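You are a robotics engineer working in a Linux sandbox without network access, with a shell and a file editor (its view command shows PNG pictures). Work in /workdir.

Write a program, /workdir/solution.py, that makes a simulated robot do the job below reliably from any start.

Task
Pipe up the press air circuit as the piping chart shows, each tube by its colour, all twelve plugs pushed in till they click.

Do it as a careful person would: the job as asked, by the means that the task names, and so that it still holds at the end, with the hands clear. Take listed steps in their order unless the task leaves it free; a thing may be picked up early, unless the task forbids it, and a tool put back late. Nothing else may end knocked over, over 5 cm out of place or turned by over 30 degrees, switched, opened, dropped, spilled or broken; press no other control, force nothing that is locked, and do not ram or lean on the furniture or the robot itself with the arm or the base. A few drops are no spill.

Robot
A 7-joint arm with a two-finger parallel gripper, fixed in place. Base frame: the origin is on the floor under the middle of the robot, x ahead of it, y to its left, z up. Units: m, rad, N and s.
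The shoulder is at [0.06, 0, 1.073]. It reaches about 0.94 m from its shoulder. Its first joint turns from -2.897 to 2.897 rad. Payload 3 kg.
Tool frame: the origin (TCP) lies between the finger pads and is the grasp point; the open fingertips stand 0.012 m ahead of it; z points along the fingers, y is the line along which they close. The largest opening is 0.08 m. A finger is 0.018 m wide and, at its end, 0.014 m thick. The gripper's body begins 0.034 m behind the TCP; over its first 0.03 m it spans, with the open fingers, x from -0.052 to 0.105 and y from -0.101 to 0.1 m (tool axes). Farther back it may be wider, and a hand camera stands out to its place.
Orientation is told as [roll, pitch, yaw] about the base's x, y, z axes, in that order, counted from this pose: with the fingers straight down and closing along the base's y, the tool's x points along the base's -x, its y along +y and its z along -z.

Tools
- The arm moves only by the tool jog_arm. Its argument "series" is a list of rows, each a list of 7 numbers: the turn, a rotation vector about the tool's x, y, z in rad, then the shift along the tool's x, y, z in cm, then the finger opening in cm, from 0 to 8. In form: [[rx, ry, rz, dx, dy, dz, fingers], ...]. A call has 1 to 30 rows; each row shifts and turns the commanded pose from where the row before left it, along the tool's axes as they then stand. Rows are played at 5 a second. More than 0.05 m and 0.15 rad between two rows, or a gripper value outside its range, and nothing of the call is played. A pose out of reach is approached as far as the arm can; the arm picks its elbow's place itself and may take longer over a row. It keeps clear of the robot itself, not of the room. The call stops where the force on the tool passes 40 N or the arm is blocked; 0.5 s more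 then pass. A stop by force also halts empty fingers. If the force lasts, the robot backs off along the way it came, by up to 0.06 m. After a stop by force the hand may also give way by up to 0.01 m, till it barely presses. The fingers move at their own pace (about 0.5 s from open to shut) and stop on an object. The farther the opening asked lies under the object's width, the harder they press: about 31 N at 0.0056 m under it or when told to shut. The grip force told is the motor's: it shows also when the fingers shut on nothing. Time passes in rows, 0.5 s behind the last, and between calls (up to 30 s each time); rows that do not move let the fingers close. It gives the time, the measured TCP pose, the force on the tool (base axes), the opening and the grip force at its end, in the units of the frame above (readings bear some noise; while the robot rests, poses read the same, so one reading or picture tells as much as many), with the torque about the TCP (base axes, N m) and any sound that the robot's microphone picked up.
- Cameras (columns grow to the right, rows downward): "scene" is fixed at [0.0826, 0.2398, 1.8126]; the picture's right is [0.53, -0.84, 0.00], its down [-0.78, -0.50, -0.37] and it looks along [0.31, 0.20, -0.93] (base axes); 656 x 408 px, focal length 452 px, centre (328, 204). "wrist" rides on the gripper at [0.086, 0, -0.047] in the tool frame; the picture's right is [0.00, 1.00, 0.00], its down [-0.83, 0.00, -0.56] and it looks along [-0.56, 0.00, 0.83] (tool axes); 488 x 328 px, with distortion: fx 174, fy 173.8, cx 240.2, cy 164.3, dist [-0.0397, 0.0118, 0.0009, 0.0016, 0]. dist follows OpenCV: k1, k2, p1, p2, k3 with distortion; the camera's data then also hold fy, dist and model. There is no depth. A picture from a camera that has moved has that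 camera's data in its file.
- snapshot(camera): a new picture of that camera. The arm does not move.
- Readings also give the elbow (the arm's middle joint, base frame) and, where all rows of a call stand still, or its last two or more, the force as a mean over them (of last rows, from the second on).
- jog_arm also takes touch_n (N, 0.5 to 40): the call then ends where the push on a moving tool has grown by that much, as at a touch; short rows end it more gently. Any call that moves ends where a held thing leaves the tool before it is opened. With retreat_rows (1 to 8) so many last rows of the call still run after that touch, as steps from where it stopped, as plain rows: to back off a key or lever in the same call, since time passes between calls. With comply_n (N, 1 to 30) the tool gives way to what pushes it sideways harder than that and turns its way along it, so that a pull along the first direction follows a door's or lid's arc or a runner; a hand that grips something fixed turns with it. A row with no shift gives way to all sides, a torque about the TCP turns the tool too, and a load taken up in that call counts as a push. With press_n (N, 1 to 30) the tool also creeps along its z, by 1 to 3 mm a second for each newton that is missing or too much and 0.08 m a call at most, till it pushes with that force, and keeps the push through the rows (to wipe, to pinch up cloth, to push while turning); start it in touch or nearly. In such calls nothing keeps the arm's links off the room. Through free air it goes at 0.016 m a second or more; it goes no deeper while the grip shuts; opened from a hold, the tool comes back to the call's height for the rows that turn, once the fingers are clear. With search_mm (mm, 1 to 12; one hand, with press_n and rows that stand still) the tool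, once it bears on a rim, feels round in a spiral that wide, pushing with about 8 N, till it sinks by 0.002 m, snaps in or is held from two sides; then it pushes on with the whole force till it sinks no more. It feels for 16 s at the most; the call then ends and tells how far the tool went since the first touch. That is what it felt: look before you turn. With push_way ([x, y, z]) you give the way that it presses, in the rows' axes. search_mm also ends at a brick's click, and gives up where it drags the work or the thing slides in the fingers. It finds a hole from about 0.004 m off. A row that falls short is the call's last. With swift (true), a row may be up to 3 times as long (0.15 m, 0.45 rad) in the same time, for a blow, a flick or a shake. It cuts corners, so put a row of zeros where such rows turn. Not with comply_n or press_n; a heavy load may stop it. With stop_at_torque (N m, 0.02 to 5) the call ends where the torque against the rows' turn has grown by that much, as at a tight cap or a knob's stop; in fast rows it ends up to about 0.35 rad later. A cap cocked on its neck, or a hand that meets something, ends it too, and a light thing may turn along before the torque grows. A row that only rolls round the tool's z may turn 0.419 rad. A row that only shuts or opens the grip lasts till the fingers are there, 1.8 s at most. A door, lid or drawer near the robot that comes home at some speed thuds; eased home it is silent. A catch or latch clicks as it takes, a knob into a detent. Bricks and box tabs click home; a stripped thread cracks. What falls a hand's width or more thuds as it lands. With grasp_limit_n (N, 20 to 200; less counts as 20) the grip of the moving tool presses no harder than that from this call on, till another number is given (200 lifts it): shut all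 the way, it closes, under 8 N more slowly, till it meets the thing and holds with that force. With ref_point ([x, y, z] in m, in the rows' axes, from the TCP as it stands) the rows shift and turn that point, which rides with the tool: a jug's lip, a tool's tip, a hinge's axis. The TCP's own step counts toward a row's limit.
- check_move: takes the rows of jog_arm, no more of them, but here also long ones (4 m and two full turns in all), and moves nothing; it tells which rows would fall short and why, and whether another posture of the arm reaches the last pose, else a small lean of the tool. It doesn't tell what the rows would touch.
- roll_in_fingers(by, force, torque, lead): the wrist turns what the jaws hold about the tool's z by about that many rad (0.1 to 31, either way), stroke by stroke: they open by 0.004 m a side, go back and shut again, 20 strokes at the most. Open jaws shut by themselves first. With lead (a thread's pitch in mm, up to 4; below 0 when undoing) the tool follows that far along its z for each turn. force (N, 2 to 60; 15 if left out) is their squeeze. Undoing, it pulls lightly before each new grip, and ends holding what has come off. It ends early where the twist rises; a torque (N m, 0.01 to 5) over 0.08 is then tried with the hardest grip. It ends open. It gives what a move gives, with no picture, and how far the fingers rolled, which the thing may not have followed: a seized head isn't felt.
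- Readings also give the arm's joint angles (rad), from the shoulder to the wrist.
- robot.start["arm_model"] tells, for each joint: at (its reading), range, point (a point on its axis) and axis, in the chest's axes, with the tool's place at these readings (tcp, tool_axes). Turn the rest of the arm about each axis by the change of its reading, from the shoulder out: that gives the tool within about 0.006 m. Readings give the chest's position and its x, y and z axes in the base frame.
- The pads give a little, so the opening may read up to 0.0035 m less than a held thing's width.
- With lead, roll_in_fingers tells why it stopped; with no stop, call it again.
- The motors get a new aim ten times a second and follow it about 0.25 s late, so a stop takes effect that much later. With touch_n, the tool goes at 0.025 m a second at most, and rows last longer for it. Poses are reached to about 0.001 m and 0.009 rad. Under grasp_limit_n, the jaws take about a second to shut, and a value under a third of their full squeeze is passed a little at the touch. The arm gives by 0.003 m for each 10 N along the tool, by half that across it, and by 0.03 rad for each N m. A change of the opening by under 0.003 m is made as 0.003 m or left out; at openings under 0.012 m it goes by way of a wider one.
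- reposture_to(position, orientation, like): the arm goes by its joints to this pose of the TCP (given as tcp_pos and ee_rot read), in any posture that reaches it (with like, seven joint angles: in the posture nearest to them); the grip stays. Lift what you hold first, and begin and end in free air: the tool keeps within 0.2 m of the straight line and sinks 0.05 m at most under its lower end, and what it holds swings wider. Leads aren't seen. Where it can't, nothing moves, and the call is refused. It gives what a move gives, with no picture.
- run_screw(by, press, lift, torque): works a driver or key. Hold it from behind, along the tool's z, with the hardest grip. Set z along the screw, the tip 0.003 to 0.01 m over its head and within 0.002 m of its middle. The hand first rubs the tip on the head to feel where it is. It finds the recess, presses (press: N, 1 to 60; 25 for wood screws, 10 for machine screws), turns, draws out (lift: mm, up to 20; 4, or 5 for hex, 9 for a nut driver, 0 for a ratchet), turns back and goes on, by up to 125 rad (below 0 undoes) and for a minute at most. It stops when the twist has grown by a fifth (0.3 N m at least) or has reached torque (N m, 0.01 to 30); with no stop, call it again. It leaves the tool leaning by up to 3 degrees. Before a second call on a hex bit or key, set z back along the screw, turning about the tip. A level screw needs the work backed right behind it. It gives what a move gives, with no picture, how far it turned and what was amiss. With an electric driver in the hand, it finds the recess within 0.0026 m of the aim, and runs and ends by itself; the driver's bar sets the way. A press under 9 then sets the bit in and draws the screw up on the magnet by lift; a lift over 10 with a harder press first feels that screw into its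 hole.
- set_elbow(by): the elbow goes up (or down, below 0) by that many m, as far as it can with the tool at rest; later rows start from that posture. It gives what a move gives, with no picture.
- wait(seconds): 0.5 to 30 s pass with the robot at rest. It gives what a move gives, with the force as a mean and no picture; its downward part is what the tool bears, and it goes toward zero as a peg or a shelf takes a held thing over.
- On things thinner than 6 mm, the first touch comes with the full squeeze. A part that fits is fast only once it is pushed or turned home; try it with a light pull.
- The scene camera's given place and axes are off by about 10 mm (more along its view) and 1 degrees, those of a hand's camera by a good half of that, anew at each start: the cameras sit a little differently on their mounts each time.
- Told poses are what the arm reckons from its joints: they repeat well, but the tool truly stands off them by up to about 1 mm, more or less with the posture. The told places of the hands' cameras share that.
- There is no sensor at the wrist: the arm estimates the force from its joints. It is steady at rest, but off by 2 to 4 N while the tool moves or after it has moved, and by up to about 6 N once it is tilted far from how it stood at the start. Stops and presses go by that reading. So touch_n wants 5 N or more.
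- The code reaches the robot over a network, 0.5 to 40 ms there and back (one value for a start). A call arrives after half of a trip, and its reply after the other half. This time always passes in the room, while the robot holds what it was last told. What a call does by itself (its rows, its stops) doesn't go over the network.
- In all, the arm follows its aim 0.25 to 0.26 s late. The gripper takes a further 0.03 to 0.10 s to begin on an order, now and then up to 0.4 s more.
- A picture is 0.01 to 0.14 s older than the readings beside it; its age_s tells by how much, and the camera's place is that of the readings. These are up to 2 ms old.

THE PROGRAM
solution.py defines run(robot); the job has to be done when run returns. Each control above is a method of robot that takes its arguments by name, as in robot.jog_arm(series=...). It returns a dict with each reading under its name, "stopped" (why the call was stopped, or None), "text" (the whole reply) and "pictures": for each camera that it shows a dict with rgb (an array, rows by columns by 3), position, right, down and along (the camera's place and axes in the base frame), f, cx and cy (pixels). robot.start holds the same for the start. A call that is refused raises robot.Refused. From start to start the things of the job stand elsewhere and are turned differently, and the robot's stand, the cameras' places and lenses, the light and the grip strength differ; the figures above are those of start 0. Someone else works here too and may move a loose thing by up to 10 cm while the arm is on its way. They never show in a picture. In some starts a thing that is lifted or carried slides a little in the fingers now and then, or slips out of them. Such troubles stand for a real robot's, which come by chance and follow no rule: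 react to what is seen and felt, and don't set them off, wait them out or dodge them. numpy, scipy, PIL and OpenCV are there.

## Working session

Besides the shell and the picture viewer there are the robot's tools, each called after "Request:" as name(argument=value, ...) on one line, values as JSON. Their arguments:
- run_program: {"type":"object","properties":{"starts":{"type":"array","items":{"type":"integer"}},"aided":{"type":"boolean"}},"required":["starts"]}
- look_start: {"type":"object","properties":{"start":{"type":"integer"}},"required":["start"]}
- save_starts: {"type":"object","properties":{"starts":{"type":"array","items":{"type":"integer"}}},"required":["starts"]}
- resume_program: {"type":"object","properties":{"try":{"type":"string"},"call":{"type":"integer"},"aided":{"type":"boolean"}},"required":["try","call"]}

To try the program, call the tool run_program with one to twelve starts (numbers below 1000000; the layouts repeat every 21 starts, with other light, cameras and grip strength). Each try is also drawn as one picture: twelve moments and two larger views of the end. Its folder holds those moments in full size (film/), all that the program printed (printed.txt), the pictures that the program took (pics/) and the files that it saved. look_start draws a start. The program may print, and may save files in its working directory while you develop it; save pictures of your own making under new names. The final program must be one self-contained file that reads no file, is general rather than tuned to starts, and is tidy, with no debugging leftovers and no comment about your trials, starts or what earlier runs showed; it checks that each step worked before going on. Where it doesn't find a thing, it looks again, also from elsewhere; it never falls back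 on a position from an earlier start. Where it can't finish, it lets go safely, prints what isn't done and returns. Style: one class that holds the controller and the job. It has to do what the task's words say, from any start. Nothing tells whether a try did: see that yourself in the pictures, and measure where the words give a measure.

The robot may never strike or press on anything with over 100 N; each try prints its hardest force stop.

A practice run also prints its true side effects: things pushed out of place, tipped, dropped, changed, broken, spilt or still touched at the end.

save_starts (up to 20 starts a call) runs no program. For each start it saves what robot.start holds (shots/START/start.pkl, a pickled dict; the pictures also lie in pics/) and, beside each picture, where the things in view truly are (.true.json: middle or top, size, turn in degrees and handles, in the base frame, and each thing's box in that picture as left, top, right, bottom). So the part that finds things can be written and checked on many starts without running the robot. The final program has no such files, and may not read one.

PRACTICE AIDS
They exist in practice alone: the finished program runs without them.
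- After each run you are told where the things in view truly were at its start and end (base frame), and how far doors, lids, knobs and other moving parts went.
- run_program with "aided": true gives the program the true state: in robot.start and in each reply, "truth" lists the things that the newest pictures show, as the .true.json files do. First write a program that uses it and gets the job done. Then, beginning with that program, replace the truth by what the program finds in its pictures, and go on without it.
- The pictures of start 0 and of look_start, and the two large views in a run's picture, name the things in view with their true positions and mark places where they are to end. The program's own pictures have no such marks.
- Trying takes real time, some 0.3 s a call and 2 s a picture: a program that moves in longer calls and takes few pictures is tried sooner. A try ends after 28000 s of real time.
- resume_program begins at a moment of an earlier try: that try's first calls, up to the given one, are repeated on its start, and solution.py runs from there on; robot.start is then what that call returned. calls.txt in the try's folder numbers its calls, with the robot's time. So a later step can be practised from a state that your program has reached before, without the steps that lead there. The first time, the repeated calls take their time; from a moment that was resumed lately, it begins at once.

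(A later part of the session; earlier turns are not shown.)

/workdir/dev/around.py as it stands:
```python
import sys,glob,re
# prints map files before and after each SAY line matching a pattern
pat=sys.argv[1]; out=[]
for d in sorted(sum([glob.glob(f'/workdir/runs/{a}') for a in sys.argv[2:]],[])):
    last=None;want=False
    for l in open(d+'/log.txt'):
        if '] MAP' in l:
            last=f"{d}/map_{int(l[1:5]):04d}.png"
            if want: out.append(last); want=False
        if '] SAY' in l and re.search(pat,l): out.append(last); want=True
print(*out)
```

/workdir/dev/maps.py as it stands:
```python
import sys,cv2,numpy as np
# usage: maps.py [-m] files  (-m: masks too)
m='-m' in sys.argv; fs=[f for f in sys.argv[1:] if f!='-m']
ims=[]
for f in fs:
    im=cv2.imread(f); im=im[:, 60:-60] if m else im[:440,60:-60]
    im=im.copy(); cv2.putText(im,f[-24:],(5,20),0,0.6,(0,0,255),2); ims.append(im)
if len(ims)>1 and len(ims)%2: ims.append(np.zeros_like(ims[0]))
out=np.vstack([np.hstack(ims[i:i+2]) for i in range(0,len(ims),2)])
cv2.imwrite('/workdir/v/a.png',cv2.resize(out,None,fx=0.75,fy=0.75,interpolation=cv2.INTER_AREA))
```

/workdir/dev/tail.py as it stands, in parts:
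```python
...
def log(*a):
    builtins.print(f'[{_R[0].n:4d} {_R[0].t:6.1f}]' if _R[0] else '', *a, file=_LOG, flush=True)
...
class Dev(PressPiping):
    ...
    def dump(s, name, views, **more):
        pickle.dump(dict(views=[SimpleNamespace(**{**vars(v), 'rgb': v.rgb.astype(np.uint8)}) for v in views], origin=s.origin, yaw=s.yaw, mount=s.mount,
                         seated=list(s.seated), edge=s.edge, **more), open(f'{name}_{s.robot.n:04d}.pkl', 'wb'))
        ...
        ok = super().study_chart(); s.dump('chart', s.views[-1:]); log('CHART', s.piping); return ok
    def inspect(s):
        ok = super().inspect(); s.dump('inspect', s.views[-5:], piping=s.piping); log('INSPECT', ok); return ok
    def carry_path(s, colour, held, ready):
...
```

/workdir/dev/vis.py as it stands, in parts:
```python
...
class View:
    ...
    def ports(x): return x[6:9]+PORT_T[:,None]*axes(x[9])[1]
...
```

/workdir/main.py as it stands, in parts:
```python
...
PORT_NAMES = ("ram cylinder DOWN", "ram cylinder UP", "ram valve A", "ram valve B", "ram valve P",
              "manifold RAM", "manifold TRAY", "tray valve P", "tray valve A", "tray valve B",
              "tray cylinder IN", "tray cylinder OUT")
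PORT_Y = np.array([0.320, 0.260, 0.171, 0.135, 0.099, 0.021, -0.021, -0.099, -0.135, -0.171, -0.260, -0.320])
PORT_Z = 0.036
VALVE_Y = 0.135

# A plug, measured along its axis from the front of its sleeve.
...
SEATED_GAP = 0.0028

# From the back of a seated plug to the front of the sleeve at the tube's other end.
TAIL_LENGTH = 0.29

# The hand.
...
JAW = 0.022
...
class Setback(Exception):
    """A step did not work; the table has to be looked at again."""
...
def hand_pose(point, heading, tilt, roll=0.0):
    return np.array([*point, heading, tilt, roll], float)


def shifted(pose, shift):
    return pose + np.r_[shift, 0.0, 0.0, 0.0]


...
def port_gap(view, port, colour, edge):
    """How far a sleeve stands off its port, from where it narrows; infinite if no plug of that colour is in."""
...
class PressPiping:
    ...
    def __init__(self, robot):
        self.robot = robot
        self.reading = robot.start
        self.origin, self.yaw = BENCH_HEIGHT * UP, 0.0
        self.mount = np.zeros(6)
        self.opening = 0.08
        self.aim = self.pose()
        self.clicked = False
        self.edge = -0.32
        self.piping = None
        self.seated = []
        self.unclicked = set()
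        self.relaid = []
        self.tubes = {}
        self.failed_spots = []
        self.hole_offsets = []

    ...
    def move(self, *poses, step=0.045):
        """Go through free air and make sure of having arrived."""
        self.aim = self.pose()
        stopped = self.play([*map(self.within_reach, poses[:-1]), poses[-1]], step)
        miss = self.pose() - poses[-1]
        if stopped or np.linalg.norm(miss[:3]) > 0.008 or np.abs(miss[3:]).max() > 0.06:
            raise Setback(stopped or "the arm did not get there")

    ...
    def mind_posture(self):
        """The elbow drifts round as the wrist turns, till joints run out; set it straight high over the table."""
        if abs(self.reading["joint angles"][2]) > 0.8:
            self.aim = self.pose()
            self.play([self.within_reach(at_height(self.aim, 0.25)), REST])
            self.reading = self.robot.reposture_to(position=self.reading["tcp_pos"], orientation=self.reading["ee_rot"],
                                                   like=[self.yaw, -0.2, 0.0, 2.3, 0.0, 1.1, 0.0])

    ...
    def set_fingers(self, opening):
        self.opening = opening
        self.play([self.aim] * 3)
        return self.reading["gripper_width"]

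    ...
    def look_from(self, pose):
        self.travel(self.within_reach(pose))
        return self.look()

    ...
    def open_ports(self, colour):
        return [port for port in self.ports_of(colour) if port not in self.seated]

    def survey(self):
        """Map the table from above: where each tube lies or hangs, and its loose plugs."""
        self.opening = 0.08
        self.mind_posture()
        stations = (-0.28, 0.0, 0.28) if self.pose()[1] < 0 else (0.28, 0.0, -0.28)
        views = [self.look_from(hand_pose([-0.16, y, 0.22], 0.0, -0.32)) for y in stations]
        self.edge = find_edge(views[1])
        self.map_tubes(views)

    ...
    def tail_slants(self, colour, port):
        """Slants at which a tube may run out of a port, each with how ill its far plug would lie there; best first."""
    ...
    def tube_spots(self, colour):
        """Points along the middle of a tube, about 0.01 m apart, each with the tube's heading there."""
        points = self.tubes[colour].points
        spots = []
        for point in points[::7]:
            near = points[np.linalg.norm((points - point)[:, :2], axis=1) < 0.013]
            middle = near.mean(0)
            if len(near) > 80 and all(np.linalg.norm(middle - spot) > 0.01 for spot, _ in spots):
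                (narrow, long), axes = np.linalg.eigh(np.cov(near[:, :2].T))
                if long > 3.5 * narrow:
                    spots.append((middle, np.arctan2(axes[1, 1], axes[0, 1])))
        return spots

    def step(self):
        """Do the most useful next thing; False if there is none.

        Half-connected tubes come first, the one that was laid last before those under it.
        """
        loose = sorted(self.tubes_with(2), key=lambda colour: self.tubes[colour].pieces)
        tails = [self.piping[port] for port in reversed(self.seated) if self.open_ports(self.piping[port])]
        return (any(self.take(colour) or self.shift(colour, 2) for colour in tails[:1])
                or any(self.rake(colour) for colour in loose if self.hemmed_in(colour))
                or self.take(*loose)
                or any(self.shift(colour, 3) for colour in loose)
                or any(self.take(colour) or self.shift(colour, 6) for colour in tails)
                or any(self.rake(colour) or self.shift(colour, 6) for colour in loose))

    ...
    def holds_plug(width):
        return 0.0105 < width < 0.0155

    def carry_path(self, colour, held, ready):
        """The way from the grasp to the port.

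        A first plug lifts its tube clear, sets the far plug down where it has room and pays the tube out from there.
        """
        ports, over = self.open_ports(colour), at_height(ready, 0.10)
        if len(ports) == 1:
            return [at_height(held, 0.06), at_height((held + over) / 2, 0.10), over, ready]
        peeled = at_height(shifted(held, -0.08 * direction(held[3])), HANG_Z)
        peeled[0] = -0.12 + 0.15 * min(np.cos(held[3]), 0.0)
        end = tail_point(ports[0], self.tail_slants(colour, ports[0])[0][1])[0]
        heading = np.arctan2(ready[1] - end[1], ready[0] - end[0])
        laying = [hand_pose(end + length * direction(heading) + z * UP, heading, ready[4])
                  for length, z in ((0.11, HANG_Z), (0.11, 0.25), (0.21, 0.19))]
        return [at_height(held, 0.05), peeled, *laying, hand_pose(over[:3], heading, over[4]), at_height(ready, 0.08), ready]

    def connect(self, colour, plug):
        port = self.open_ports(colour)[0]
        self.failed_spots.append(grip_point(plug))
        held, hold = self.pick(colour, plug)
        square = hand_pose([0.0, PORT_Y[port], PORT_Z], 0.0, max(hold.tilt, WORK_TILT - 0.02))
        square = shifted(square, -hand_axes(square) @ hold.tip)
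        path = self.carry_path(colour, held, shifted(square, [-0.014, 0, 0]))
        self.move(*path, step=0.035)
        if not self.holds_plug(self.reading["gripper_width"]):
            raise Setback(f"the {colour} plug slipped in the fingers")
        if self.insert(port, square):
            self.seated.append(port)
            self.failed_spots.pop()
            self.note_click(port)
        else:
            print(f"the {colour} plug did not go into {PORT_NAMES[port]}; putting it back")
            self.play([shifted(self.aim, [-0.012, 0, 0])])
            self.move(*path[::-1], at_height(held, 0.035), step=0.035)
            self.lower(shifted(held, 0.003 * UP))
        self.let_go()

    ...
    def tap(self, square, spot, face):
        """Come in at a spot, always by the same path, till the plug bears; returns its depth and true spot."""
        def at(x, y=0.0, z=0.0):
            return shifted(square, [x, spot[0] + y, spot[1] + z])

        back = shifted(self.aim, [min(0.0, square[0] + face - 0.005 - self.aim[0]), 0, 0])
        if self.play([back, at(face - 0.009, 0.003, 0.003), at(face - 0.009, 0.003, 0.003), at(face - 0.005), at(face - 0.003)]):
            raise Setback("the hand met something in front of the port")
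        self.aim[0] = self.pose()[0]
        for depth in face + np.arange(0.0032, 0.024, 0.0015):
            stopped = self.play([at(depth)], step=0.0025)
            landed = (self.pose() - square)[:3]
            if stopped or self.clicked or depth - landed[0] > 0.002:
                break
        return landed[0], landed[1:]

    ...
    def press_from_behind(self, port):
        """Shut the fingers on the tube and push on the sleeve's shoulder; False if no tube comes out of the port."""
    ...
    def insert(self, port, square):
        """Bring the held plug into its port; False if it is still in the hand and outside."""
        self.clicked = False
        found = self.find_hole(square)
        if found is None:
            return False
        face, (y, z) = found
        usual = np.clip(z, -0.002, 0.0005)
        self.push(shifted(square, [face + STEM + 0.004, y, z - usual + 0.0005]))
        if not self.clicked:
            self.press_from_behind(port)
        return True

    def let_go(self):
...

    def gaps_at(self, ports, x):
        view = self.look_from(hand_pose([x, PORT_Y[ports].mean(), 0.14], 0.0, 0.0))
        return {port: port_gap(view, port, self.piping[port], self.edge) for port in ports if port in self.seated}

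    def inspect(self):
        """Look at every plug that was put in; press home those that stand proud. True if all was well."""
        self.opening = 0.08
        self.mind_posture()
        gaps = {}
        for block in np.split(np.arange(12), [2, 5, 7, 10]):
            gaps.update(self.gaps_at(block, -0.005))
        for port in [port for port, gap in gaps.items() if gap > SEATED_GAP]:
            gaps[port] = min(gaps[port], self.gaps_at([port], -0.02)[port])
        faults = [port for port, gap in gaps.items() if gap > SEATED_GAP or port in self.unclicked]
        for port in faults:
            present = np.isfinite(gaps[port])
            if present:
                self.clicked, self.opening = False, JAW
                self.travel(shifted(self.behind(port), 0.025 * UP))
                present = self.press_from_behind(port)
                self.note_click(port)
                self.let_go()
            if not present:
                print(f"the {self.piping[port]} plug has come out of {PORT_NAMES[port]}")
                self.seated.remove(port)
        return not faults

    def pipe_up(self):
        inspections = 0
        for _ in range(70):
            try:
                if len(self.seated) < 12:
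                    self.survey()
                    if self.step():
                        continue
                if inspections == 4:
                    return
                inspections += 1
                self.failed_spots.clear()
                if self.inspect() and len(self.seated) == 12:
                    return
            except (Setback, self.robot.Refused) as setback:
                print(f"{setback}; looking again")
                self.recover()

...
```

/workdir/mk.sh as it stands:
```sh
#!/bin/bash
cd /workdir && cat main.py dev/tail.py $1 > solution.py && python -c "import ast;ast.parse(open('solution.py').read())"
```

View /workdir/v/a.png

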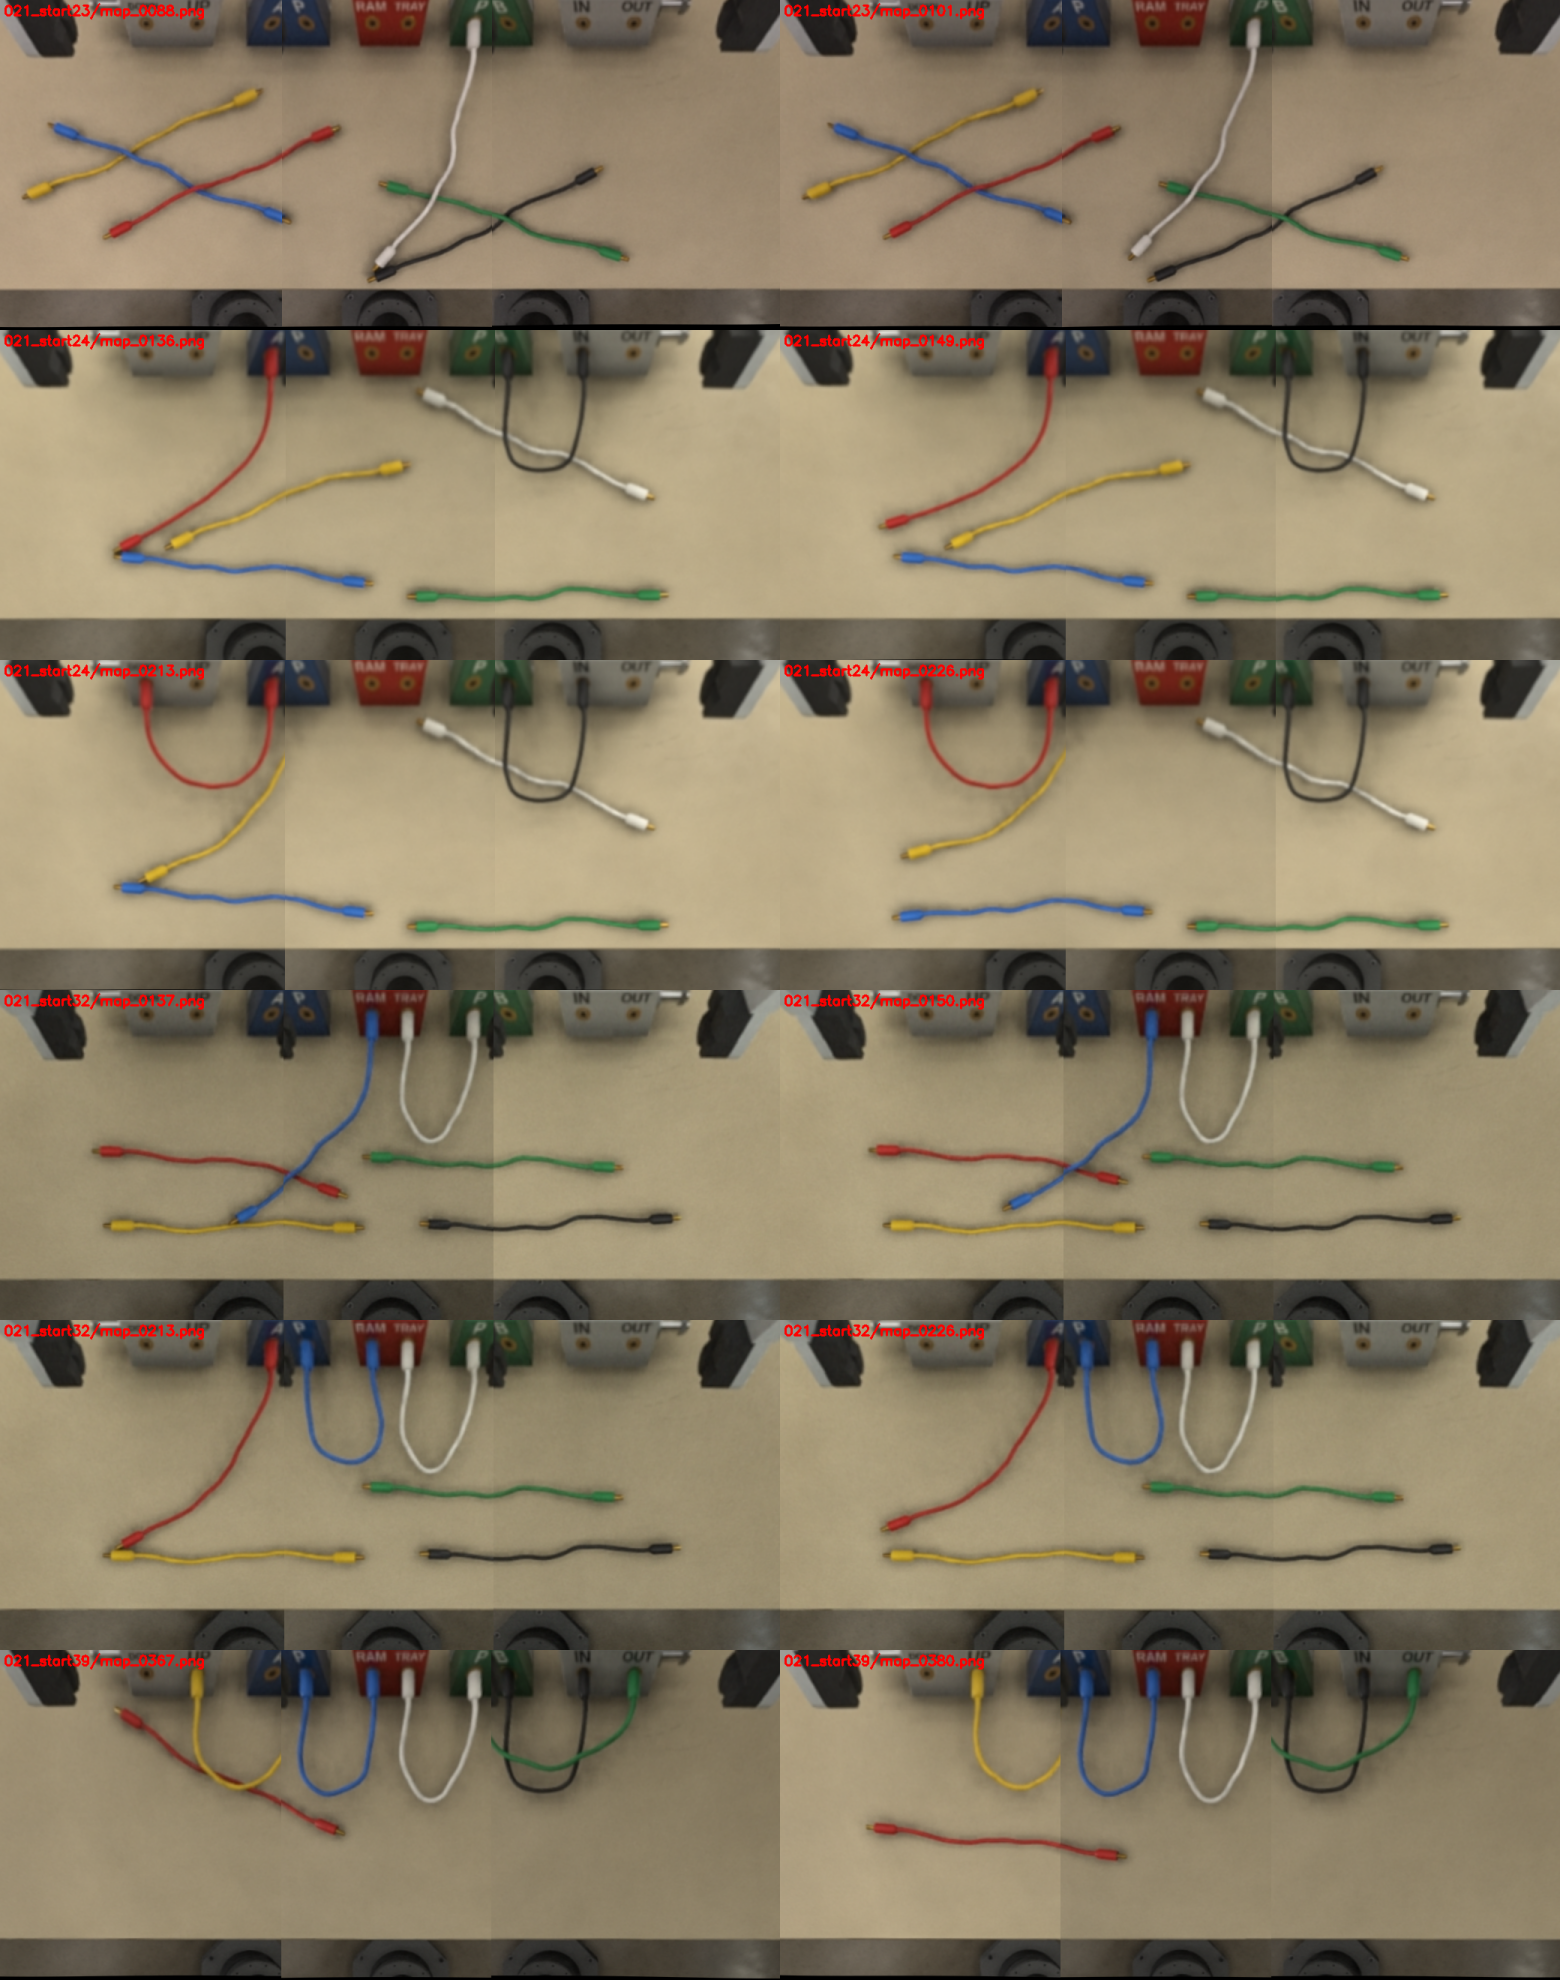

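```bash
cd /workdir && python - <<'E'
s=open('main.py').read()
def rep(a,b):
    global s
    assert s.count(a)==1,(s.count(a),a)
    s=s.replace(a,b)
rep("if long > 3.5 * narrow:","if long > 6 * narrow:")
rep("self.tail_slants(colour, ports[0])[0][1])[0]","self.tail_slants(colour, ports[0])[0][1] + TAIL_SPRING)[0]")
rep('''# From the back of a seated plug to the front of the sleeve at the tube's other end.
TAIL_LENGTH = 0.29
''','''# A tail is a tube with one plug in: its length from the back of that plug, and how far it straightens once laid.
TAIL_LENGTH = 0.29
TAIL_SPRING = 0.19
''')
rep('''        self.move(*path, step=0.035)
        if not self.holds_plug(self.reading["gripper_width"]):
            raise Setback(f"the {colour} plug slipped in the fingers")
''','''        self.move(*path, step=0.035)
''')
rep('''        back = shifted(self.aim, [min(''','''        if not self.holds_plug(self.reading["gripper_width"]):
            raise Setback("the plug slipped in the fingers")
        back = shifted(self.aim, [min(''')
rep('''        if not self.clicked:
            self.press_from_behind(port)
        return True
''','''        if not self.clicked and not self.press_from_behind(port):
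            raise Setback(f"the plug did not stay in {PORT_NAMES[port]}")
        return True
''')
rep('''        tails = [self.piping[port] for port in reversed(self.seated) if self.open_ports(self.piping[port])]
''','''        tails = [self.piping[port] for port in reversed(self.tail_ports())]
''')
rep('''    def survey(self):''','''    def tail_ports(self):
        return [port for port in self.seated if self.open_ports(self.piping[port])]

    def survey(self):''')
i=s.index('    def gaps_at('); j=s.index('        faults = [port for')
s=s[:i]+'''    def gaps_at(self, ports, x):
        view = self.look_from(hand_pose([x, PORT_Y[ports].mean(), 0.14], 0.0, 0.0))
        return {port: port_gap(view, port, self.piping[port], self.edge) for port in ports}

    def inspect(self, ports):
        """Look at the plugs in these ports and press home those that stand proud; True if all was well."""
        self.opening = 0.08
        self.mind_posture()
        gaps = {}
        for block in BLOCKS:
            if set(block) & set(ports):
                gaps.update(self.gaps_at([port for port in block if port in ports], -0.005))
        for port in [port for port, gap in gaps.items() if gap > SEATED_GAP]:
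            gaps[port] = min(gaps[port], self.gaps_at([port], -0.02)[port])
'''+s[j:]
rep("PORT_Z = 0.036\n","PORT_Z = 0.036\nBLOCKS = ((0, 1), (2, 3, 4), (5, 6), (7, 8, 9), (10, 11))\n")
rep('''                if len(self.seated) < 12:
                    self.survey()
''','''                if len(self.seated) < 12:
                    self.inspect(self.tail_ports())
                    self.survey()
''')
rep("if self.inspect() and len","if self.inspect(self.seated) and len")
rep('''        self.opening = 0.08
        self.mind_posture()
        stations = (-0.28''','''        self.opening = 0.08
        stations = (-0.28''')
rep('''        self.opening = 0.08
        self.mind_posture()
        gaps = {}''','''        self.opening = 0.08
        gaps = {}''')
rep('''            try:
                if len(self.seated) < 12:''','''            try:
                self.mind_posture()
                if len(self.seated) < 12:''')
open('main.py','w').write(s)
t=open('dev/tail.py').read()
t=t.replace('''    def inspect(s):
        ok = super().inspect(); s.dump('inspect', s.views[-5:], piping=s.piping); log('INSPECT', ok); return ok''','''    def inspect(s, ports):
        ok = super().inspect(ports)
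        if len(ports) > 3 or not ok: s.dump('inspect', s.views[-5:], piping=s.piping); log('INSPECT', ok)
        return ok''')
open('dev/tail.py','w').write(t)
E
cat > dev/e2.py <<'E'
# Recovery test: let go of the plug at assorted moments of the carry.
class Dropper(Dev):
    drops = {}
    count = 0
    def carry_path(s, colour, held, ready):
        p = super().carry_path(colour, held, ready)
        first = len(s.open_ports(colour)) == 2
        s.plan = getattr(s, 'plan', None) or {True: [1, None, 2, None, 4, None, 6, None, None, None, None, None, None], False: [None, 1, None, 3, None, None, None, None, None, None]}
        k = s.plan[first].pop(0) if s.plan[first] else None
        if k is not None:
            s.move(*p[:k + 1], step=0.035); log('DROP', colour, first, k); s.set_fingers(JAW); s.set_fingers(0.0)
            raise Setback('TEST DROP')
        return p
Dev = Dropper
E
sed -i 's/^class Dropper(Dev):/_Dev = Dev\nclass Dropper(_Dev):/' dev/e2.py; ./mk.sh dev/e2.py
```

```text
(no output)
```

Request:
run_program(starts=[0,4,5,8])

```text
start 0: the program ran to its end; ended at 936 s after 627 calls; force stops 0; side effects: none; picture: runs/022_start0/film.png
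truly, at the start (base frame, m): yellow air tube middle [0.209, 0.638, 0.744]; yellow plug middle [0.092, 0.739, 0.747], turned -133.0 degrees; yellow plug middle [0.325, 0.538, 0.747], turned 51.0 degrees; blue air tube middle [0.338, 0.566, 0.744]; blue plug middle [0.294, 0.712, 0.747], turned 12.0 degrees; blue plug middle [0.401, 0.426, 0.747], turned -152.0 degrees; red air tube middle [0.357, 0.598, 0.746]; red plug middle [0.214, 0.654, 0.747], turned -111.0 degrees; red plug middle [0.501, 0.546, 0.747], turned 67.0 degrees; green air tube middle [0.549, 0.363, 0.744]; green plug middle [0.464, 0.491, 0.747], turned 34.0 degrees; green plug middle [0.638, 0.239, 0.747], turned -144.0 degrees; black air tube middle [0.632, 0.224, 0.744]; black plug middle [0.515, 0.324, 0.747], turned 50.0 degrees; black plug middle [0.749, 0.124, 0.747], turned -132.0 degrees; white air tube middle [0.694, 0.283, 0.744]
truly, at the end (base frame, m): yellow air tube middle [0.339, 0.64, 0.768]; yellow plug middle [0.442, 0.647, 0.776], turned 124.0 degrees; yellow plug middle [0.354, 0.735, 0.776], turned 141.0 degrees; blue air tube middle [0.434, 0.541, 0.77]; blue plug middle [0.523, 0.566, 0.776], turned -37.0 degrees; blue plug middle [0.468, 0.622, 0.776], turned 126.0 degrees; red air tube middle [0.314, 0.67, 0.775]; red plug middle [0.417, 0.673, 0.776], turned 136.0 degrees; red plug middle [0.312, 0.778, 0.776], turned 134.0 degrees; green air tube middle [0.647, 0.345, 0.773]; green plug middle [0.634, 0.457, 0.776], turned -44.0 degrees; green plug middle [0.764, 0.326, 0.776], turned -84.0 degrees; black air tube middle [0.63, 0.346, 0.766]; black plug middle [0.659, 0.432, 0.776], turned 132.0 degrees; black plug middle [0.722, 0.368, 0.776], turned 137.0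 degrees; white air tube middle [0.526, 0.449, 0.772]
seated 12 calls 627 t 936 cpu 30 TEST DROP; looking again|TEST DROP; looking again|TEST DROP; looking again|TEST DROP; looking again|TEST DROP; looking again|laying the blue tube where its plugs are free|TEST DROP; looking again

start 4: the program ran to its end; ended at 2215 s after 1651 calls; force stops 3, the hardest at 42 N; side effects: none; picture: runs/022_start4/film.png
truly, at the start (base frame, m): yellow air tube middle [0.169, 0.542, 0.744]; yellow plug middle [0.065, 0.655, 0.747], turned -138.0 degrees; yellow plug middle [0.273, 0.429, 0.747], turned 43.0 degrees; blue air tube middle [0.23, 0.598, 0.744]; blue plug middle [0.114, 0.698, 0.747], turned 49.0 degrees; blue plug middle [0.346, 0.497, 0.747], turned -132.0 degrees; red air tube middle [0.399, 0.575, 0.744]; red plug middle [0.275, 0.666, 0.747], turned -127.0 degrees; red plug middle [0.524, 0.485, 0.747], turned 54.0 degrees; green air tube middle [0.44, 0.271, 0.744]; green plug middle [0.334, 0.383, 0.747], turned 44.0 degrees; green plug middle [0.545, 0.159, 0.747], turned -138.0 degrees; black air tube middle [0.523, 0.399, 0.744]; black plug middle [0.413, 0.506, 0.747], turned 44.0 degrees; black plug middle [0.638, 0.297, 0.747], turned -132.0 degrees; white air tube middle [0.567, 0.374, 0.747]
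truly, at the end (base frame, m): yellow air tube middle [0.386, 0.658, 0.769]; yellow plug middle [0.322, 0.764, 0.747], turned 22.0 degrees; yellow plug middle [0.443, 0.648, 0.775], turned 136.0 degrees; blue air tube middle [0.435, 0.541, 0.768]; blue plug middle [0.524, 0.567, 0.776], turned -42.0 degrees; blue plug middle [0.467, 0.622, 0.776], turned -50.0 degrees; red air tube middle [0.308, 0.676, 0.769]; red plug middle [0.312, 0.779, 0.776], turned -42.0 degrees; red plug middle [0.417, 0.673, 0.776], turned -77.0 degrees; green air tube middle [0.649, 0.344, 0.768]; green plug middle [0.634, 0.456, 0.776], turned 136.0 degrees; green plug middle [0.764, 0.326, 0.776], turned 133.0 degrees; black air tube middle [0.63, 0.346, 0.773]; black plug middle [0.722, 0.369, 0.776], turned -37.0 degrees; black plug middle [0.659, 0.431, 0.776], turned 132.0 degrees; white air tube middle [0.526, 0.448, 0.773]
seated 11 calls 1651 t 2216 cpu 44 drawing the red tube away from the blocks|TEST DROP; looking again|laying the blue tube where its plugs are free|TEST DROP; looking again|TEST DROP; looking again|laying the red tube where its plugs are free|TEST DROP; looking again|TEST DROP; looking again|laying the yellow tube where its plugs are free|stopped in row 4: the held thing left the tool; the commanded pose is now the measured one; looking again|yellow plug gave no click in ram valve B|TEST DROP; looking again|yellow plug gave no click in ram valve B|the yellow plug is not where it was seen; looking again|yellow plug gave no click in ram valve B|yellow plug gave no click in ram valve B|the arm did not get there; looking again|ye

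start 5: the program ran to its end; ended at 1106 s after 698 calls; force stops 0; side effects: none; picture: runs/022_start5/film.png
truly, at the start (base frame, m): yellow air tube middle [0.172, 0.465, 0.744]; yellow plug middle [0.101, 0.601, 0.747], turned -154.0 degrees; yellow plug middle [0.243, 0.329, 0.747], turned 28.0 degrees; blue air tube middle [0.404, 0.375, 0.745]; blue plug middle [0.262, 0.434, 0.747], turned -113.0 degrees; blue plug middle [0.546, 0.316, 0.747], turned 51.0 degrees; red air tube middle [0.317, 0.581, 0.744]; red plug middle [0.2, 0.679, 0.747], turned -131.0 degrees; red plug middle [0.435, 0.482, 0.747], turned 50.0 degrees; green air tube middle [0.661, 0.097, 0.744]; green plug middle [0.55, 0.204, 0.747], turned 138.0 degrees; green plug middle [0.761, -0.019, 0.747], turned -174.0 degrees; black air tube middle [0.57, 0.271, 0.744]; black plug middle [0.466, 0.384, 0.747], turned 77.0 degrees; black plug middle [0.672, 0.156, 0.747], turned -140.0 degrees; white air tube middle [0.512, 0.114, 0.744]
truly, at the end (base frame, m): yellow air tube middle [0.342, 0.496, 0.77]; yellow plug middle [0.353, 0.594, 0.776], turned -44.0 degrees; yellow plug middle [0.443, 0.506, 0.776], turned 134.0 degrees; blue air tube middle [0.434, 0.4, 0.768]; blue plug middle [0.523, 0.426, 0.776], turned 71.0 degrees; blue plug middle [0.467, 0.48, 0.776], turned 144.0 degrees; red air tube middle [0.307, 0.535, 0.767]; red plug middle [0.416, 0.531, 0.776], turned 109.0 degrees; red plug middle [0.312, 0.637, 0.776], turned 138.0 degrees; green air tube middle [0.647, 0.203, 0.77]; green plug middle [0.633, 0.315, 0.776], turned -43.0 degrees; green plug middle [0.763, 0.185, 0.776], turned 173.0 degrees; black air tube middle [0.637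, 0.197, 0.775]; black plug middle [0.722, 0.227, 0.776], turned 147.0 degrees; black plug middle [0.658, 0.29, 0.776], turned 150.0 degrees; white air tube middle [0.519, 0.315, 0.768]
seated 12 calls 698 t 1106 cpu 41 drawing the red tube away from the blocks|drawing the black tube away from the blocks|TEST DROP; looking again|TEST DROP; looking again|TEST DROP; looking again|TEST DROP; looking again|TEST DROP; looking again|laying the yellow tube where its plugs are free|the fingers missed the yellow tube; looking again|laying the yellow tube where its plugs are free|the fingers missed the yellow tube; looking again|TEST DROP; looking again|the black plug is not where it was seen; looking again|laying the black tube where its plugs are free|laying the yellow tube where its plugs are free|the fingers missed the yellow tube; looking again|laying the yellow tube where its plugs are free|laying the yellow tu

start 8: the program ran to its end; ended at 884 s after 581 calls; force stops 0; side effects: none; picture: runs/022_start8/film.png
truly, at the start (base frame, m): yellow air tube middle [0.159, 0.706, 0.748]; yellow plug middle [0.008, 0.733, 0.747], turned 79.0 degrees; yellow plug middle [0.31, 0.683, 0.748], turned -72.0 degrees; blue air tube middle [0.116, 0.746, 0.745]; blue plug middle [-0.024, 0.81, 0.747], turned -115.0 degrees; blue plug middle [0.256, 0.684, 0.747], turned 65.0 degrees; red air tube middle [0.219, 0.602, 0.745]; red plug middle [0.133, 0.728, 0.75], turned 29.0 degrees; red plug middle [0.307, 0.475, 0.747], turned -144.0 degrees; green air tube middle [0.362, 0.316, 0.748]; green plug middle [0.219, 0.372, 0.747], turned -105.0 degrees; green plug middle [0.504, 0.258, 0.747], turned 61.0 degrees; black air tube middle [0.359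, 0.327, 0.744]; black plug middle [0.283, 0.461, 0.747], turned 30.0 degrees; black plug middle [0.439, 0.196, 0.747], turned -148.0 degrees; white air tube middle [0.489, 0.459, 0.744]
truly, at the end (base frame, m): yellow air tube middle [0.24, 0.669, 0.774]; yellow plug middle [0.336, 0.683, 0.776], turned 138.0 degrees; yellow plug middle [0.248, 0.772, 0.776], turned 133.0 degrees; blue air tube middle [0.327, 0.576, 0.768]; blue plug middle [0.361, 0.657, 0.776], turned -39.0 degrees; blue plug middle [0.417, 0.602, 0.776], turned -132.0 degrees; red air tube middle [0.202, 0.711, 0.77]; red plug middle [0.311, 0.709, 0.776], turned -42.0 degrees; red plug middle [0.205, 0.814, 0.776], turned -46.0 degrees; green air tube middle [0.545, 0.376, 0.775]; green plug middle [0.528, 0.492, 0.776], turned 138.0 degrees; green plug middle [0.657, 0.361, 0.776], turned 127.0 degrees; black air tube middle [0.522, 0.382, 0.769]; black plug middle [0.552, 0.467, 0.776], turned -46.0 degrees; black plug middle [0.615, 0.403, 0.776], turned -116.0 degrees; white air tube middle [0.419, 0.484, 0.772]
seated 12 calls 581 t 884 cpu 34 drawing the white tube away from the blocks|TEST DROP; looking again|TEST DROP; looking again|TEST DROP; looking again|TEST DROP; looking again|TEST DROP; looking again|laying the red tube where its plugs are free|TEST DROP; looking again|laying the green tube where its plugs are free
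```

```bash
cd /workdir && n=$(grep -n "held thing left" runs/022_start4/log.txt | head -1 | cut -d: -f1); sed -n "$((n-14)),$((n+75))p" runs/022_start4/log.txt | grep -v "SURVEY\|POSTURE" | cut -c1-230; grep SAY runs/022_start4/log.txt | cut -c15-70 | sort | uniq -c | sort -rn | head -12
```

```text
[ 310  483.9] GAP 3 yellow 0.5
[ 316  491.3] MAP -0.327 {'yellow': (1, [(-284, 267, 138, 1.38)]), 'green': (1, [(-281, -290, 270, 1.41), (-271, 33, 90, 1.36)]), 'black': (2, [(-154, 62, 102, 1.3), (-118, -259, 270, 1.29)]), 'white': (1, [(-160, 7, 108, 1.3), (-
[ 316  491.3] MEASURE yellow [-284.92  267.03    7.  ] 138.0
[ 320  499.3] FIT [-285.26  265.98    7.  ] [140.84   0.  ] 437 truth 
[ 322  503.6] LOWER [-271.2  254.5   14.9  140.8   18.9    0. ] [-1.4 -0.   0.2  0.  -0.1  0. ] [1.1 1.3 2.1] 
[ 323  505.1] HELD [-271.4  254.3   15.   140.9   18.8    0. ] [-26.12  -0.    17.34] 18.8 0.0129 27.8 Q [ 0.51  0.88  0.76  2.04 -0.49  0.64 -1.7 ]
[ 324  510.4] DROP yellow False 3
[ 326  513.0] SAY TEST DROP; looking again
[ 330  517.5] GAP 3 yellow 1.0
[ 336  524.9] MAP -0.327 {'yellow': (1, [(-70, 349, 66, 0.95)]), 'green': (1, [(-272, 33, 90, 1.37), (-280, -290, 270, 1.37)]), 'black': (2, [(-154, 62, 102, 1.3), (-116, -259, 276, 1.27)]), 'white': (1, [(-74, -304, 282, 1.33), (
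[ 336  524.9] SAY laying the yellow tube where its plugs are free
[ 338  532.5] LOWER [-108.2  166.    18.8  -41.2    0.     0. ] [ 0.3 -0.2  0.6  0.  -0.   0.4] [-0.6 -0.3  2.4] 
[ 340  535.1] STOPPED stopped in row 4: the held thing left the tool; the commanded pose is now the measured one
[ 340  535.1] MISS [-111.3  155.7   40.8  -21.4    0.     0. ] [ 1.   5.5 28.5 -8.3 -0.2 -0.1] [ 1.21  0.71 -0.1   1.75  0.11  0.69  0.78] time_s: 535.1 / tcp_pos: [0.3519, 0.5943, 0.8093] / ee_rot: [-0.002, 0.004, 0.267] / wrist_
[ 340  535.1] SAY stopped in row 4: the held thing left the tool; the commanded pose is now the measured one; looking again
[ 344  539.4] GAP 3 yellow 4.5
[ 346  540.7] GAP 3 yellow 5.5
[ 364  562.4]  PUSH False 28.1 (-15.0 0.0 -0.1|3) (-14.1 0.2 -0.1|7) (-13.4 0.4 0.4|10) (-12.9 0.2 0.2|11) (-12.4 0.3 -0.5|15) (-11.9 0.4 -0.2|15) (-10.9 0.0 0.0|18) (-10.1 0.8 0.0|22) (-9.5 0.7 0.1|22) (-8.6 0.9 -0.5|26) (-8.3 0.
[ 378  578.8]  PUSH False 28.1 (-7.1 -0.9 -1.2|4) (-6.7 0.2 -0.6|5) (-6.2 0.2 -0.6|8) (-5.7 0.2 -1.0|10) (-5.2 0.2 -0.9|14) (-4.4 0.2 -0.8|16) (-3.8 -0.1 -1.1|20) (-3.4 -0.3 -0.9|20) (-3.5 0.2 -1.0|26) (-3.3 0.4 -1.3|30) (-3.0 0.1
[ 390  594.6]  PUSH False 27.9 (-3.4 -0.4 -0.2|4) (-3.2 -0.2 -0.4|7) (-3.0 -0.1 -0.5|9) (-2.8 0.1 -0.6|15) (-2.6 0.1 -0.6|18) (-2.7 0.3 -0.6|21) (-2.5 0.3 -0.5|27) (-2.5 0.3 -0.5|31) (-2.5 0.2 -0.8|33)
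[ 390  594.6] SAY yellow plug gave no click in ram valve B
[ 392  598.4] INSPECT False
[ 398  605.5] MAP -0.327 {'yellow': (1, [(-148, 259, 132, 1.41)]), 'green': (1, [(-281, -290, 270, 1.38), (-272, 33, 90, 1.35)]), 'black': (2, [(-116, -258, 276, 1.31), (-154, 62, 102, 1.3)]), 'white': (1, [(-158, 8, 102, 1.32), (
[ 398  605.5] MEASURE green [-273.   33.    7.] 90.0
[ 402  612.3] FIT [-272.75   32.91    7.  ] [88.29  0.  ] 327 truth 
[ 404  616.3] LOWER [-273.3   14.7   14.9   88.3   18.9    0. ] [ 0.6  0.4 -0.2  0.1 -0.1 -0.1] [0.6 0.1 1.1] 
[ 405  617.6] HELD [-272.7   15.3   14.7   88.1   18.8    0. ] [-25.78   0.    16.91] 18.8 0.0128 28.1 Q [ 0.44  0.52  0.44  2.44  0.53  0.23 -2.01]
[ 405  617.6] LAY green -0.32 [ 0.01 30.  ]
[ 407  628.0] DROP green True 6
[ 409  630.6] SAY TEST DROP; looking again
[ 413  636.6] GAP 3 yellow 11.5
[ 415  637.9] GAP 3 yellow -1.0
[ 434  661.6]  PUSH False 28.2 (-14.1 0.2 0.2|2) (-13.6 0.5 -0.6|5) (-13.1 0.4 -0.6|8) (-12.8 0.2 -0.3|11) (-11.9 0.2 -0.5|14) (-11.6 0.3 -0.8|16) (-11.0 -0.2 -0.8|17) (-10.5 0.3 -1.1|19) (-10.0 0.8 -0.7|21) (-9.0 0.4 -1.1|23) (-8
[ 449  678.8]  PUSH False 27.9 (-6.8 -0.3 -1.4|2) (-6.1 -0.2 -1.1|7) (-5.7 0.1 -0.8|8) (-5.0 0.2 -0.8|10) (-4.4 0.2 -0.9|13) (-3.7 0.1 -0.9|16) (-3.5 0.2 -1.0|17) (-3.4 0.2 -1.2|21) (-3.2 0.6 -1.8|27) (-2.9 0.6 -2.0|29) (-2.8 0.4 
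[ 461  694.3]  PUSH False 28.4 (-3.2 -0.4 -1.4|2) (-3.0 -0.3 -1.3|5) (-3.0 -0.1 -1.1|12) (-2.9 -0.1 -1.1|15) (-2.8 0.2 -1.0|19) (-2.8 0.2 -1.0|26) (-2.6 0.2 -1.4|28) (-2.6 0.2 -1.4|31) (-2.5 0.3 -2.5|34)
[ 461  694.3] SAY yellow plug gave no click in ram valve B
[ 463  698.1] INSPECT False
[ 469  705.3] MAP -0.327 {'yellow': (1, [(-193, 208, 162, 1.43)]), 'green': (1, [(-290, -156, 150, 1.36)]), 'black': (2, [(-153, 61, 102, 1.28), (-117, -257, 276, 1.2)]), 'white': (1, [(-159, 8, 102, 1.34), (-73, -297, 288, 0.97)]
[ 469  705.3] MEASURE yellow [-193.41  208.71    7.  ] 162.0
[ 473  714.0] SAY the yellow plug is not where it was seen; looking again
[ 479  726.9] GAP 3 yellow 20.0
[ 481  728.2] GAP 3 yellow 20.0
[ 499  749.8]  PUSH False 28.2 (-14.3 0.2 -0.1|5) (-13.9 0.4 0.1|6) (-13.4 0.7 0.2|8) (-12.4 0.7 -0.5|12) (-12.3 0.4 -0.5|13) (-11.7 0.4 -0.1|15) (-11.3 0.6 -0.1|17) (-10.7 0.3 0.0|19) (-9.8 0.9 -0.6|22) (-9.2 0.9 -0.4|25) (-9.0 0
[ 514  769.3]  PUSH False 27.4 (-7.0 -0.1 -0.3|4) (-6.4 0.1 -0.4|7) (-5.8 0.2 -0.2|10) (-5.3 0.1 -0.4|12) (-5.0 0.4 -0.6|15) (-4.9 0.2 -0.5|18) (-4.4 0.9 -0.6|21) (-4.2 0.6 -0.3|25) (-3.9 0.6 -0.2|26) (-3.8 0.4 -0.1|30) (-3.6 0.5 
[ 527  785.3]  PUSH False 27.9 (-3.2 -0.1 -0.2|5) (-3.0 -0.1 -0.4|9) (-2.9 0.1 -0.4|11) (-2.8 0.1 -0.5|14) (-2.9 0.4 -0.5|17) (-2.8 0.4 -0.4|23) (-2.6 0.5 -0.3|27) (-2.5 0.6 -0.3|29) (-2.5 0.6 -0.5|35) (-2.5 0.8 -0.7|36)
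[ 527  785.3] SAY yellow plug gave no click in ram valve B
[ 529  789.5] INSPECT False
[ 535  797.1] MAP -0.327 {'yellow': (1, [(-164, 266, 138, 1.37)]), 'green': (1, [(-290, -156, 150, 1.35), (-138, -246, 138, 0.8)]), 'black': (2, [(-154, 62, 102, 1.31), (-117, -257, 276, 1.2)]), 'white': (1, [(-159, 8, 102, 1.29),
[ 535  797.1] MEASURE green [-290.39 -157.      7.  ] 150.0
[ 539  805.7] FIT [-288.36 -157.03    7.  ] [144.92   0.  ] 383 truth 
[ 541  809.9] LOWER [-273.5 -167.5   14.9  144.9   18.9    0. ] [ 0.1  0.1 -0.2 -0.1 -0.1  0. ] [ 1.8 -0.2  1.3] 
[ 542  811.2] HELD [-273.4 -167.4   14.6  144.9   18.8    0. ] [-26.32   0.    16.99] 18.8 0.013 28.4 Q [ 0.36  0.55  0.15  2.21  0.04  0.7  -2.85]
[ 542  811.2] LAY green -0.32 [ 0.01 30.  ]
[ 544  823.4] INSERT [ -30.4 -320.    43.6    0.    18.8    0. ] [-13.4   0.8  -0.4   0.3   0.   -0.1] [0.8 0.4 0.5] 0.013 Q [ 0.05  0.95  0.39  1.58 -0.4   0.39 -0.19]
[ 547  826.7]  tap [2.78 1.3 ] depth 0.38 [3.52 1.2 ] [ 0.26 -0.17 -0.11] [-8.3  1.1 -0.2] 0.013
[ 552  831.5]  tap [-0.98 -0.65] depth 6.03 [-0.3  0.1] [ 0.26  0.   -0.11] [-6.9  1.   2.7] 0.013
[ 558  835.7] HEARD snap
[ 559  836.4]  PUSH True 28.2 (-9.6 -0.1 -0.3|9) (-9.0 -0.1 -0.2|12) (-8.4 -0.1 -0.1|14) (-8.1 -0.1 -0.1|16) (-6.2 -0.1 -0.4|15) (-4.7 -0.0 -0.4|15) (-4.8 0.1 -0.6|3)
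[ 559  836.4] INSERTED True True
[ 559  836.4] SAY green plug clicked into tray cylinder OUT
[ 563  842.6] GAP 3 yellow 20.0
[ 565  845.9] GAP 11 green 0.0
[ 567  849.2] GAP 3 yellow 20.0
[ 584  870.5]  PUSH False 28.2 (-14.1 0.1 0.0|2) (-13.4 0.2 -0.1|6) (-13.3 0.2 -0.5|10) (-12.6 0.6 -0.5|12) (-12.1 0.5 -0.5|14) (-11.7 0.4 -0.4|15) (-10.7 0.8 -0.4|19) (-10.2 0.5 -0.4|20) (-10.1 0.5 -0.5|22) (-9.3 0.2 0.2|25) (-8.
[ 599  888.9]  PUSH False 27.8 (-7.4 -0.1 -0.1|5) (-7.3 0.0 -0.1|6) (-6.9 0.5 -0.5|11) (-6.7 0.4 -0.6|12) (-6.2 0.6 -0.6|16) (-6.1 0.3 -0.4|18) (-5.5 0.3 -0.4|22) (-5.2 0.2 -0.3|26) (-4.4 0.7 -0.4|26) (-3.5 -0.5 0.2|29) (-3.1 -0.3
[ 611  904.3]  PUSH False 27.8 (-3.1 -0.1 -0.5|5) (-3.0 0.0 -0.7|9) (-2.7 0.4 -0.6|12) (-2.7 0.4 -0.6|16) (-2.5 0.4 -0.6|22) (-2.5 0.5 -0.6|25) (-2.5 0.5 -0.7|27) (-2.5 0.5 -0.6|33) (-2.4 0.7 -1.0|36)
[ 611  904.3] SAY yellow plug gave no click in ram valve B
[ 613  908.3] INSPECT False
[ 614  910.4] MISS [-160.   280.   220.     0.   -18.3    0. ] [ 0.8  3.6 16.3 -0.2  0.3  0.4] [ 0.87  0.71  0.57  1.35 -0.18  1.44  0.63] time_s: 910.4 / tcp_pos: [0.2308, 0.6463, 0.9763] / ee_rot: [0.007, 0.314, 0.785] / wrist_f
[ 614  910.4] SAY the arm did not get there; looking again
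[ 618  915.5] GAP 3 yellow -0.5
[ 620  918.8] GAP 11 green 0.0
[ 648  958.5]  PUSH False 27.9 (-16.1 -0.1 -6.6|-2) (-15.6 -0.2 -6.6|2) (-15.1 0.1 -6.8|5) (-14.6 0.3 -7.1|6) (-13.7 0.3 -7.5|10) (-13.3 0.3 -7.7|12) (-12.4 0.3 -8.2|13) (-12.0 0.4 -8.8|16) (-11.6 0.3 -9.1|19) (-10.2 0.2 -10.3|17)
[ 665  979.9]  PUSH False 27.8 (-8.8 -1.7 -9.5|2) (-7.8 -0.8 -9.6|6) (-7.4 -0.3 -10.0|8) (-6.4 -0.3 -10.0|11) (-5.9 -0.2 -10.0|13) (-5.7 -0.2 -9.9|14) (-4.9 0.0 -10.1|18) (-4.4 0.2 -10.1|21) (-3.7 -0.1 -10.3|23) (-2.8 0.0 -10.8|26
[ 665  979.9] SAY yellow plug gave no click in ram valve B
[ 667  984.4] INSPECT False
[ 673  991.5] MAP -0.327 {'yellow': (1, []), 'green': (1, [(-279, -180, 138, 1.35)]), 'black': (2, [(-154, 62, 102, 1.32), (-118, -259, 270, 1.26)]), 'white': (1, [(-159, 8, 102, 1.32), (-75, -303, 282, 1.29)])}
[ 673  991.5] MEASURE green [-279.92 -180.97    7.  ] 138.0
[ 677  999.5] FIT [-278.25 -181.93    7.  ] [137.73   0.  ] 383 truth 
[ 679 1003.8] LOWER [-264.8 -194.2   14.9  137.7   18.9    0. ] [-0.2  0.8  0.   0.1  0.1  0. ] [ 0.1 -0.8  2. ] 
[ 680 1005.1] HELD [-265.1 -193.3   14.9  137.9   18.9    0. ] [-25.42   0.    17.06] 18.9 0.0129 27.7 Q [-0.1   0.66  0.53  2.15 -0.3   0.75 -2.55]
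[ 681 1010.4] INSERT [ -29.6 -135.    43.9    0.    18.9    0. ] [-13.7  -1.7   0.5   0.1   0.3   0.2] [ 0.9 -0.4  0.5] 0.0129 Q [ 0.68  0.78  0.    1.82  0.19  0.21 -0.29]
     19 SAY yellow plug gave no click in ram valve B
      6 SAY TEST DROP; looking again
      1 SAY yellow plug clicked into ram valve B
      1 SAY white plug clicked into tray valve P
      1 SAY white plug clicked into manifold TRAY
      1 SAY the yellow plug is not where it was seen; looking ag
      1 SAY the arm did not get there; looking again
      1 SAY stopped in row 4: the held thing left the tool; the 
      1 SAY red plug clicked into ram valve A
      1 SAY red plug clicked into ram cylinder DOWN
      1 SAY not done: no yellow plug has clicked into ram valve 
      1 SAY not done: no yellow plug has clicked into ram cylind
```

```bash
cd /workdir && python dev/maps.py $(python dev/around.py "TEST DROP" "022_start4" "022_start5" | tr ' ' '\n' | awk 'NR%2==0' | head -12)
```

```text
(no output)
```

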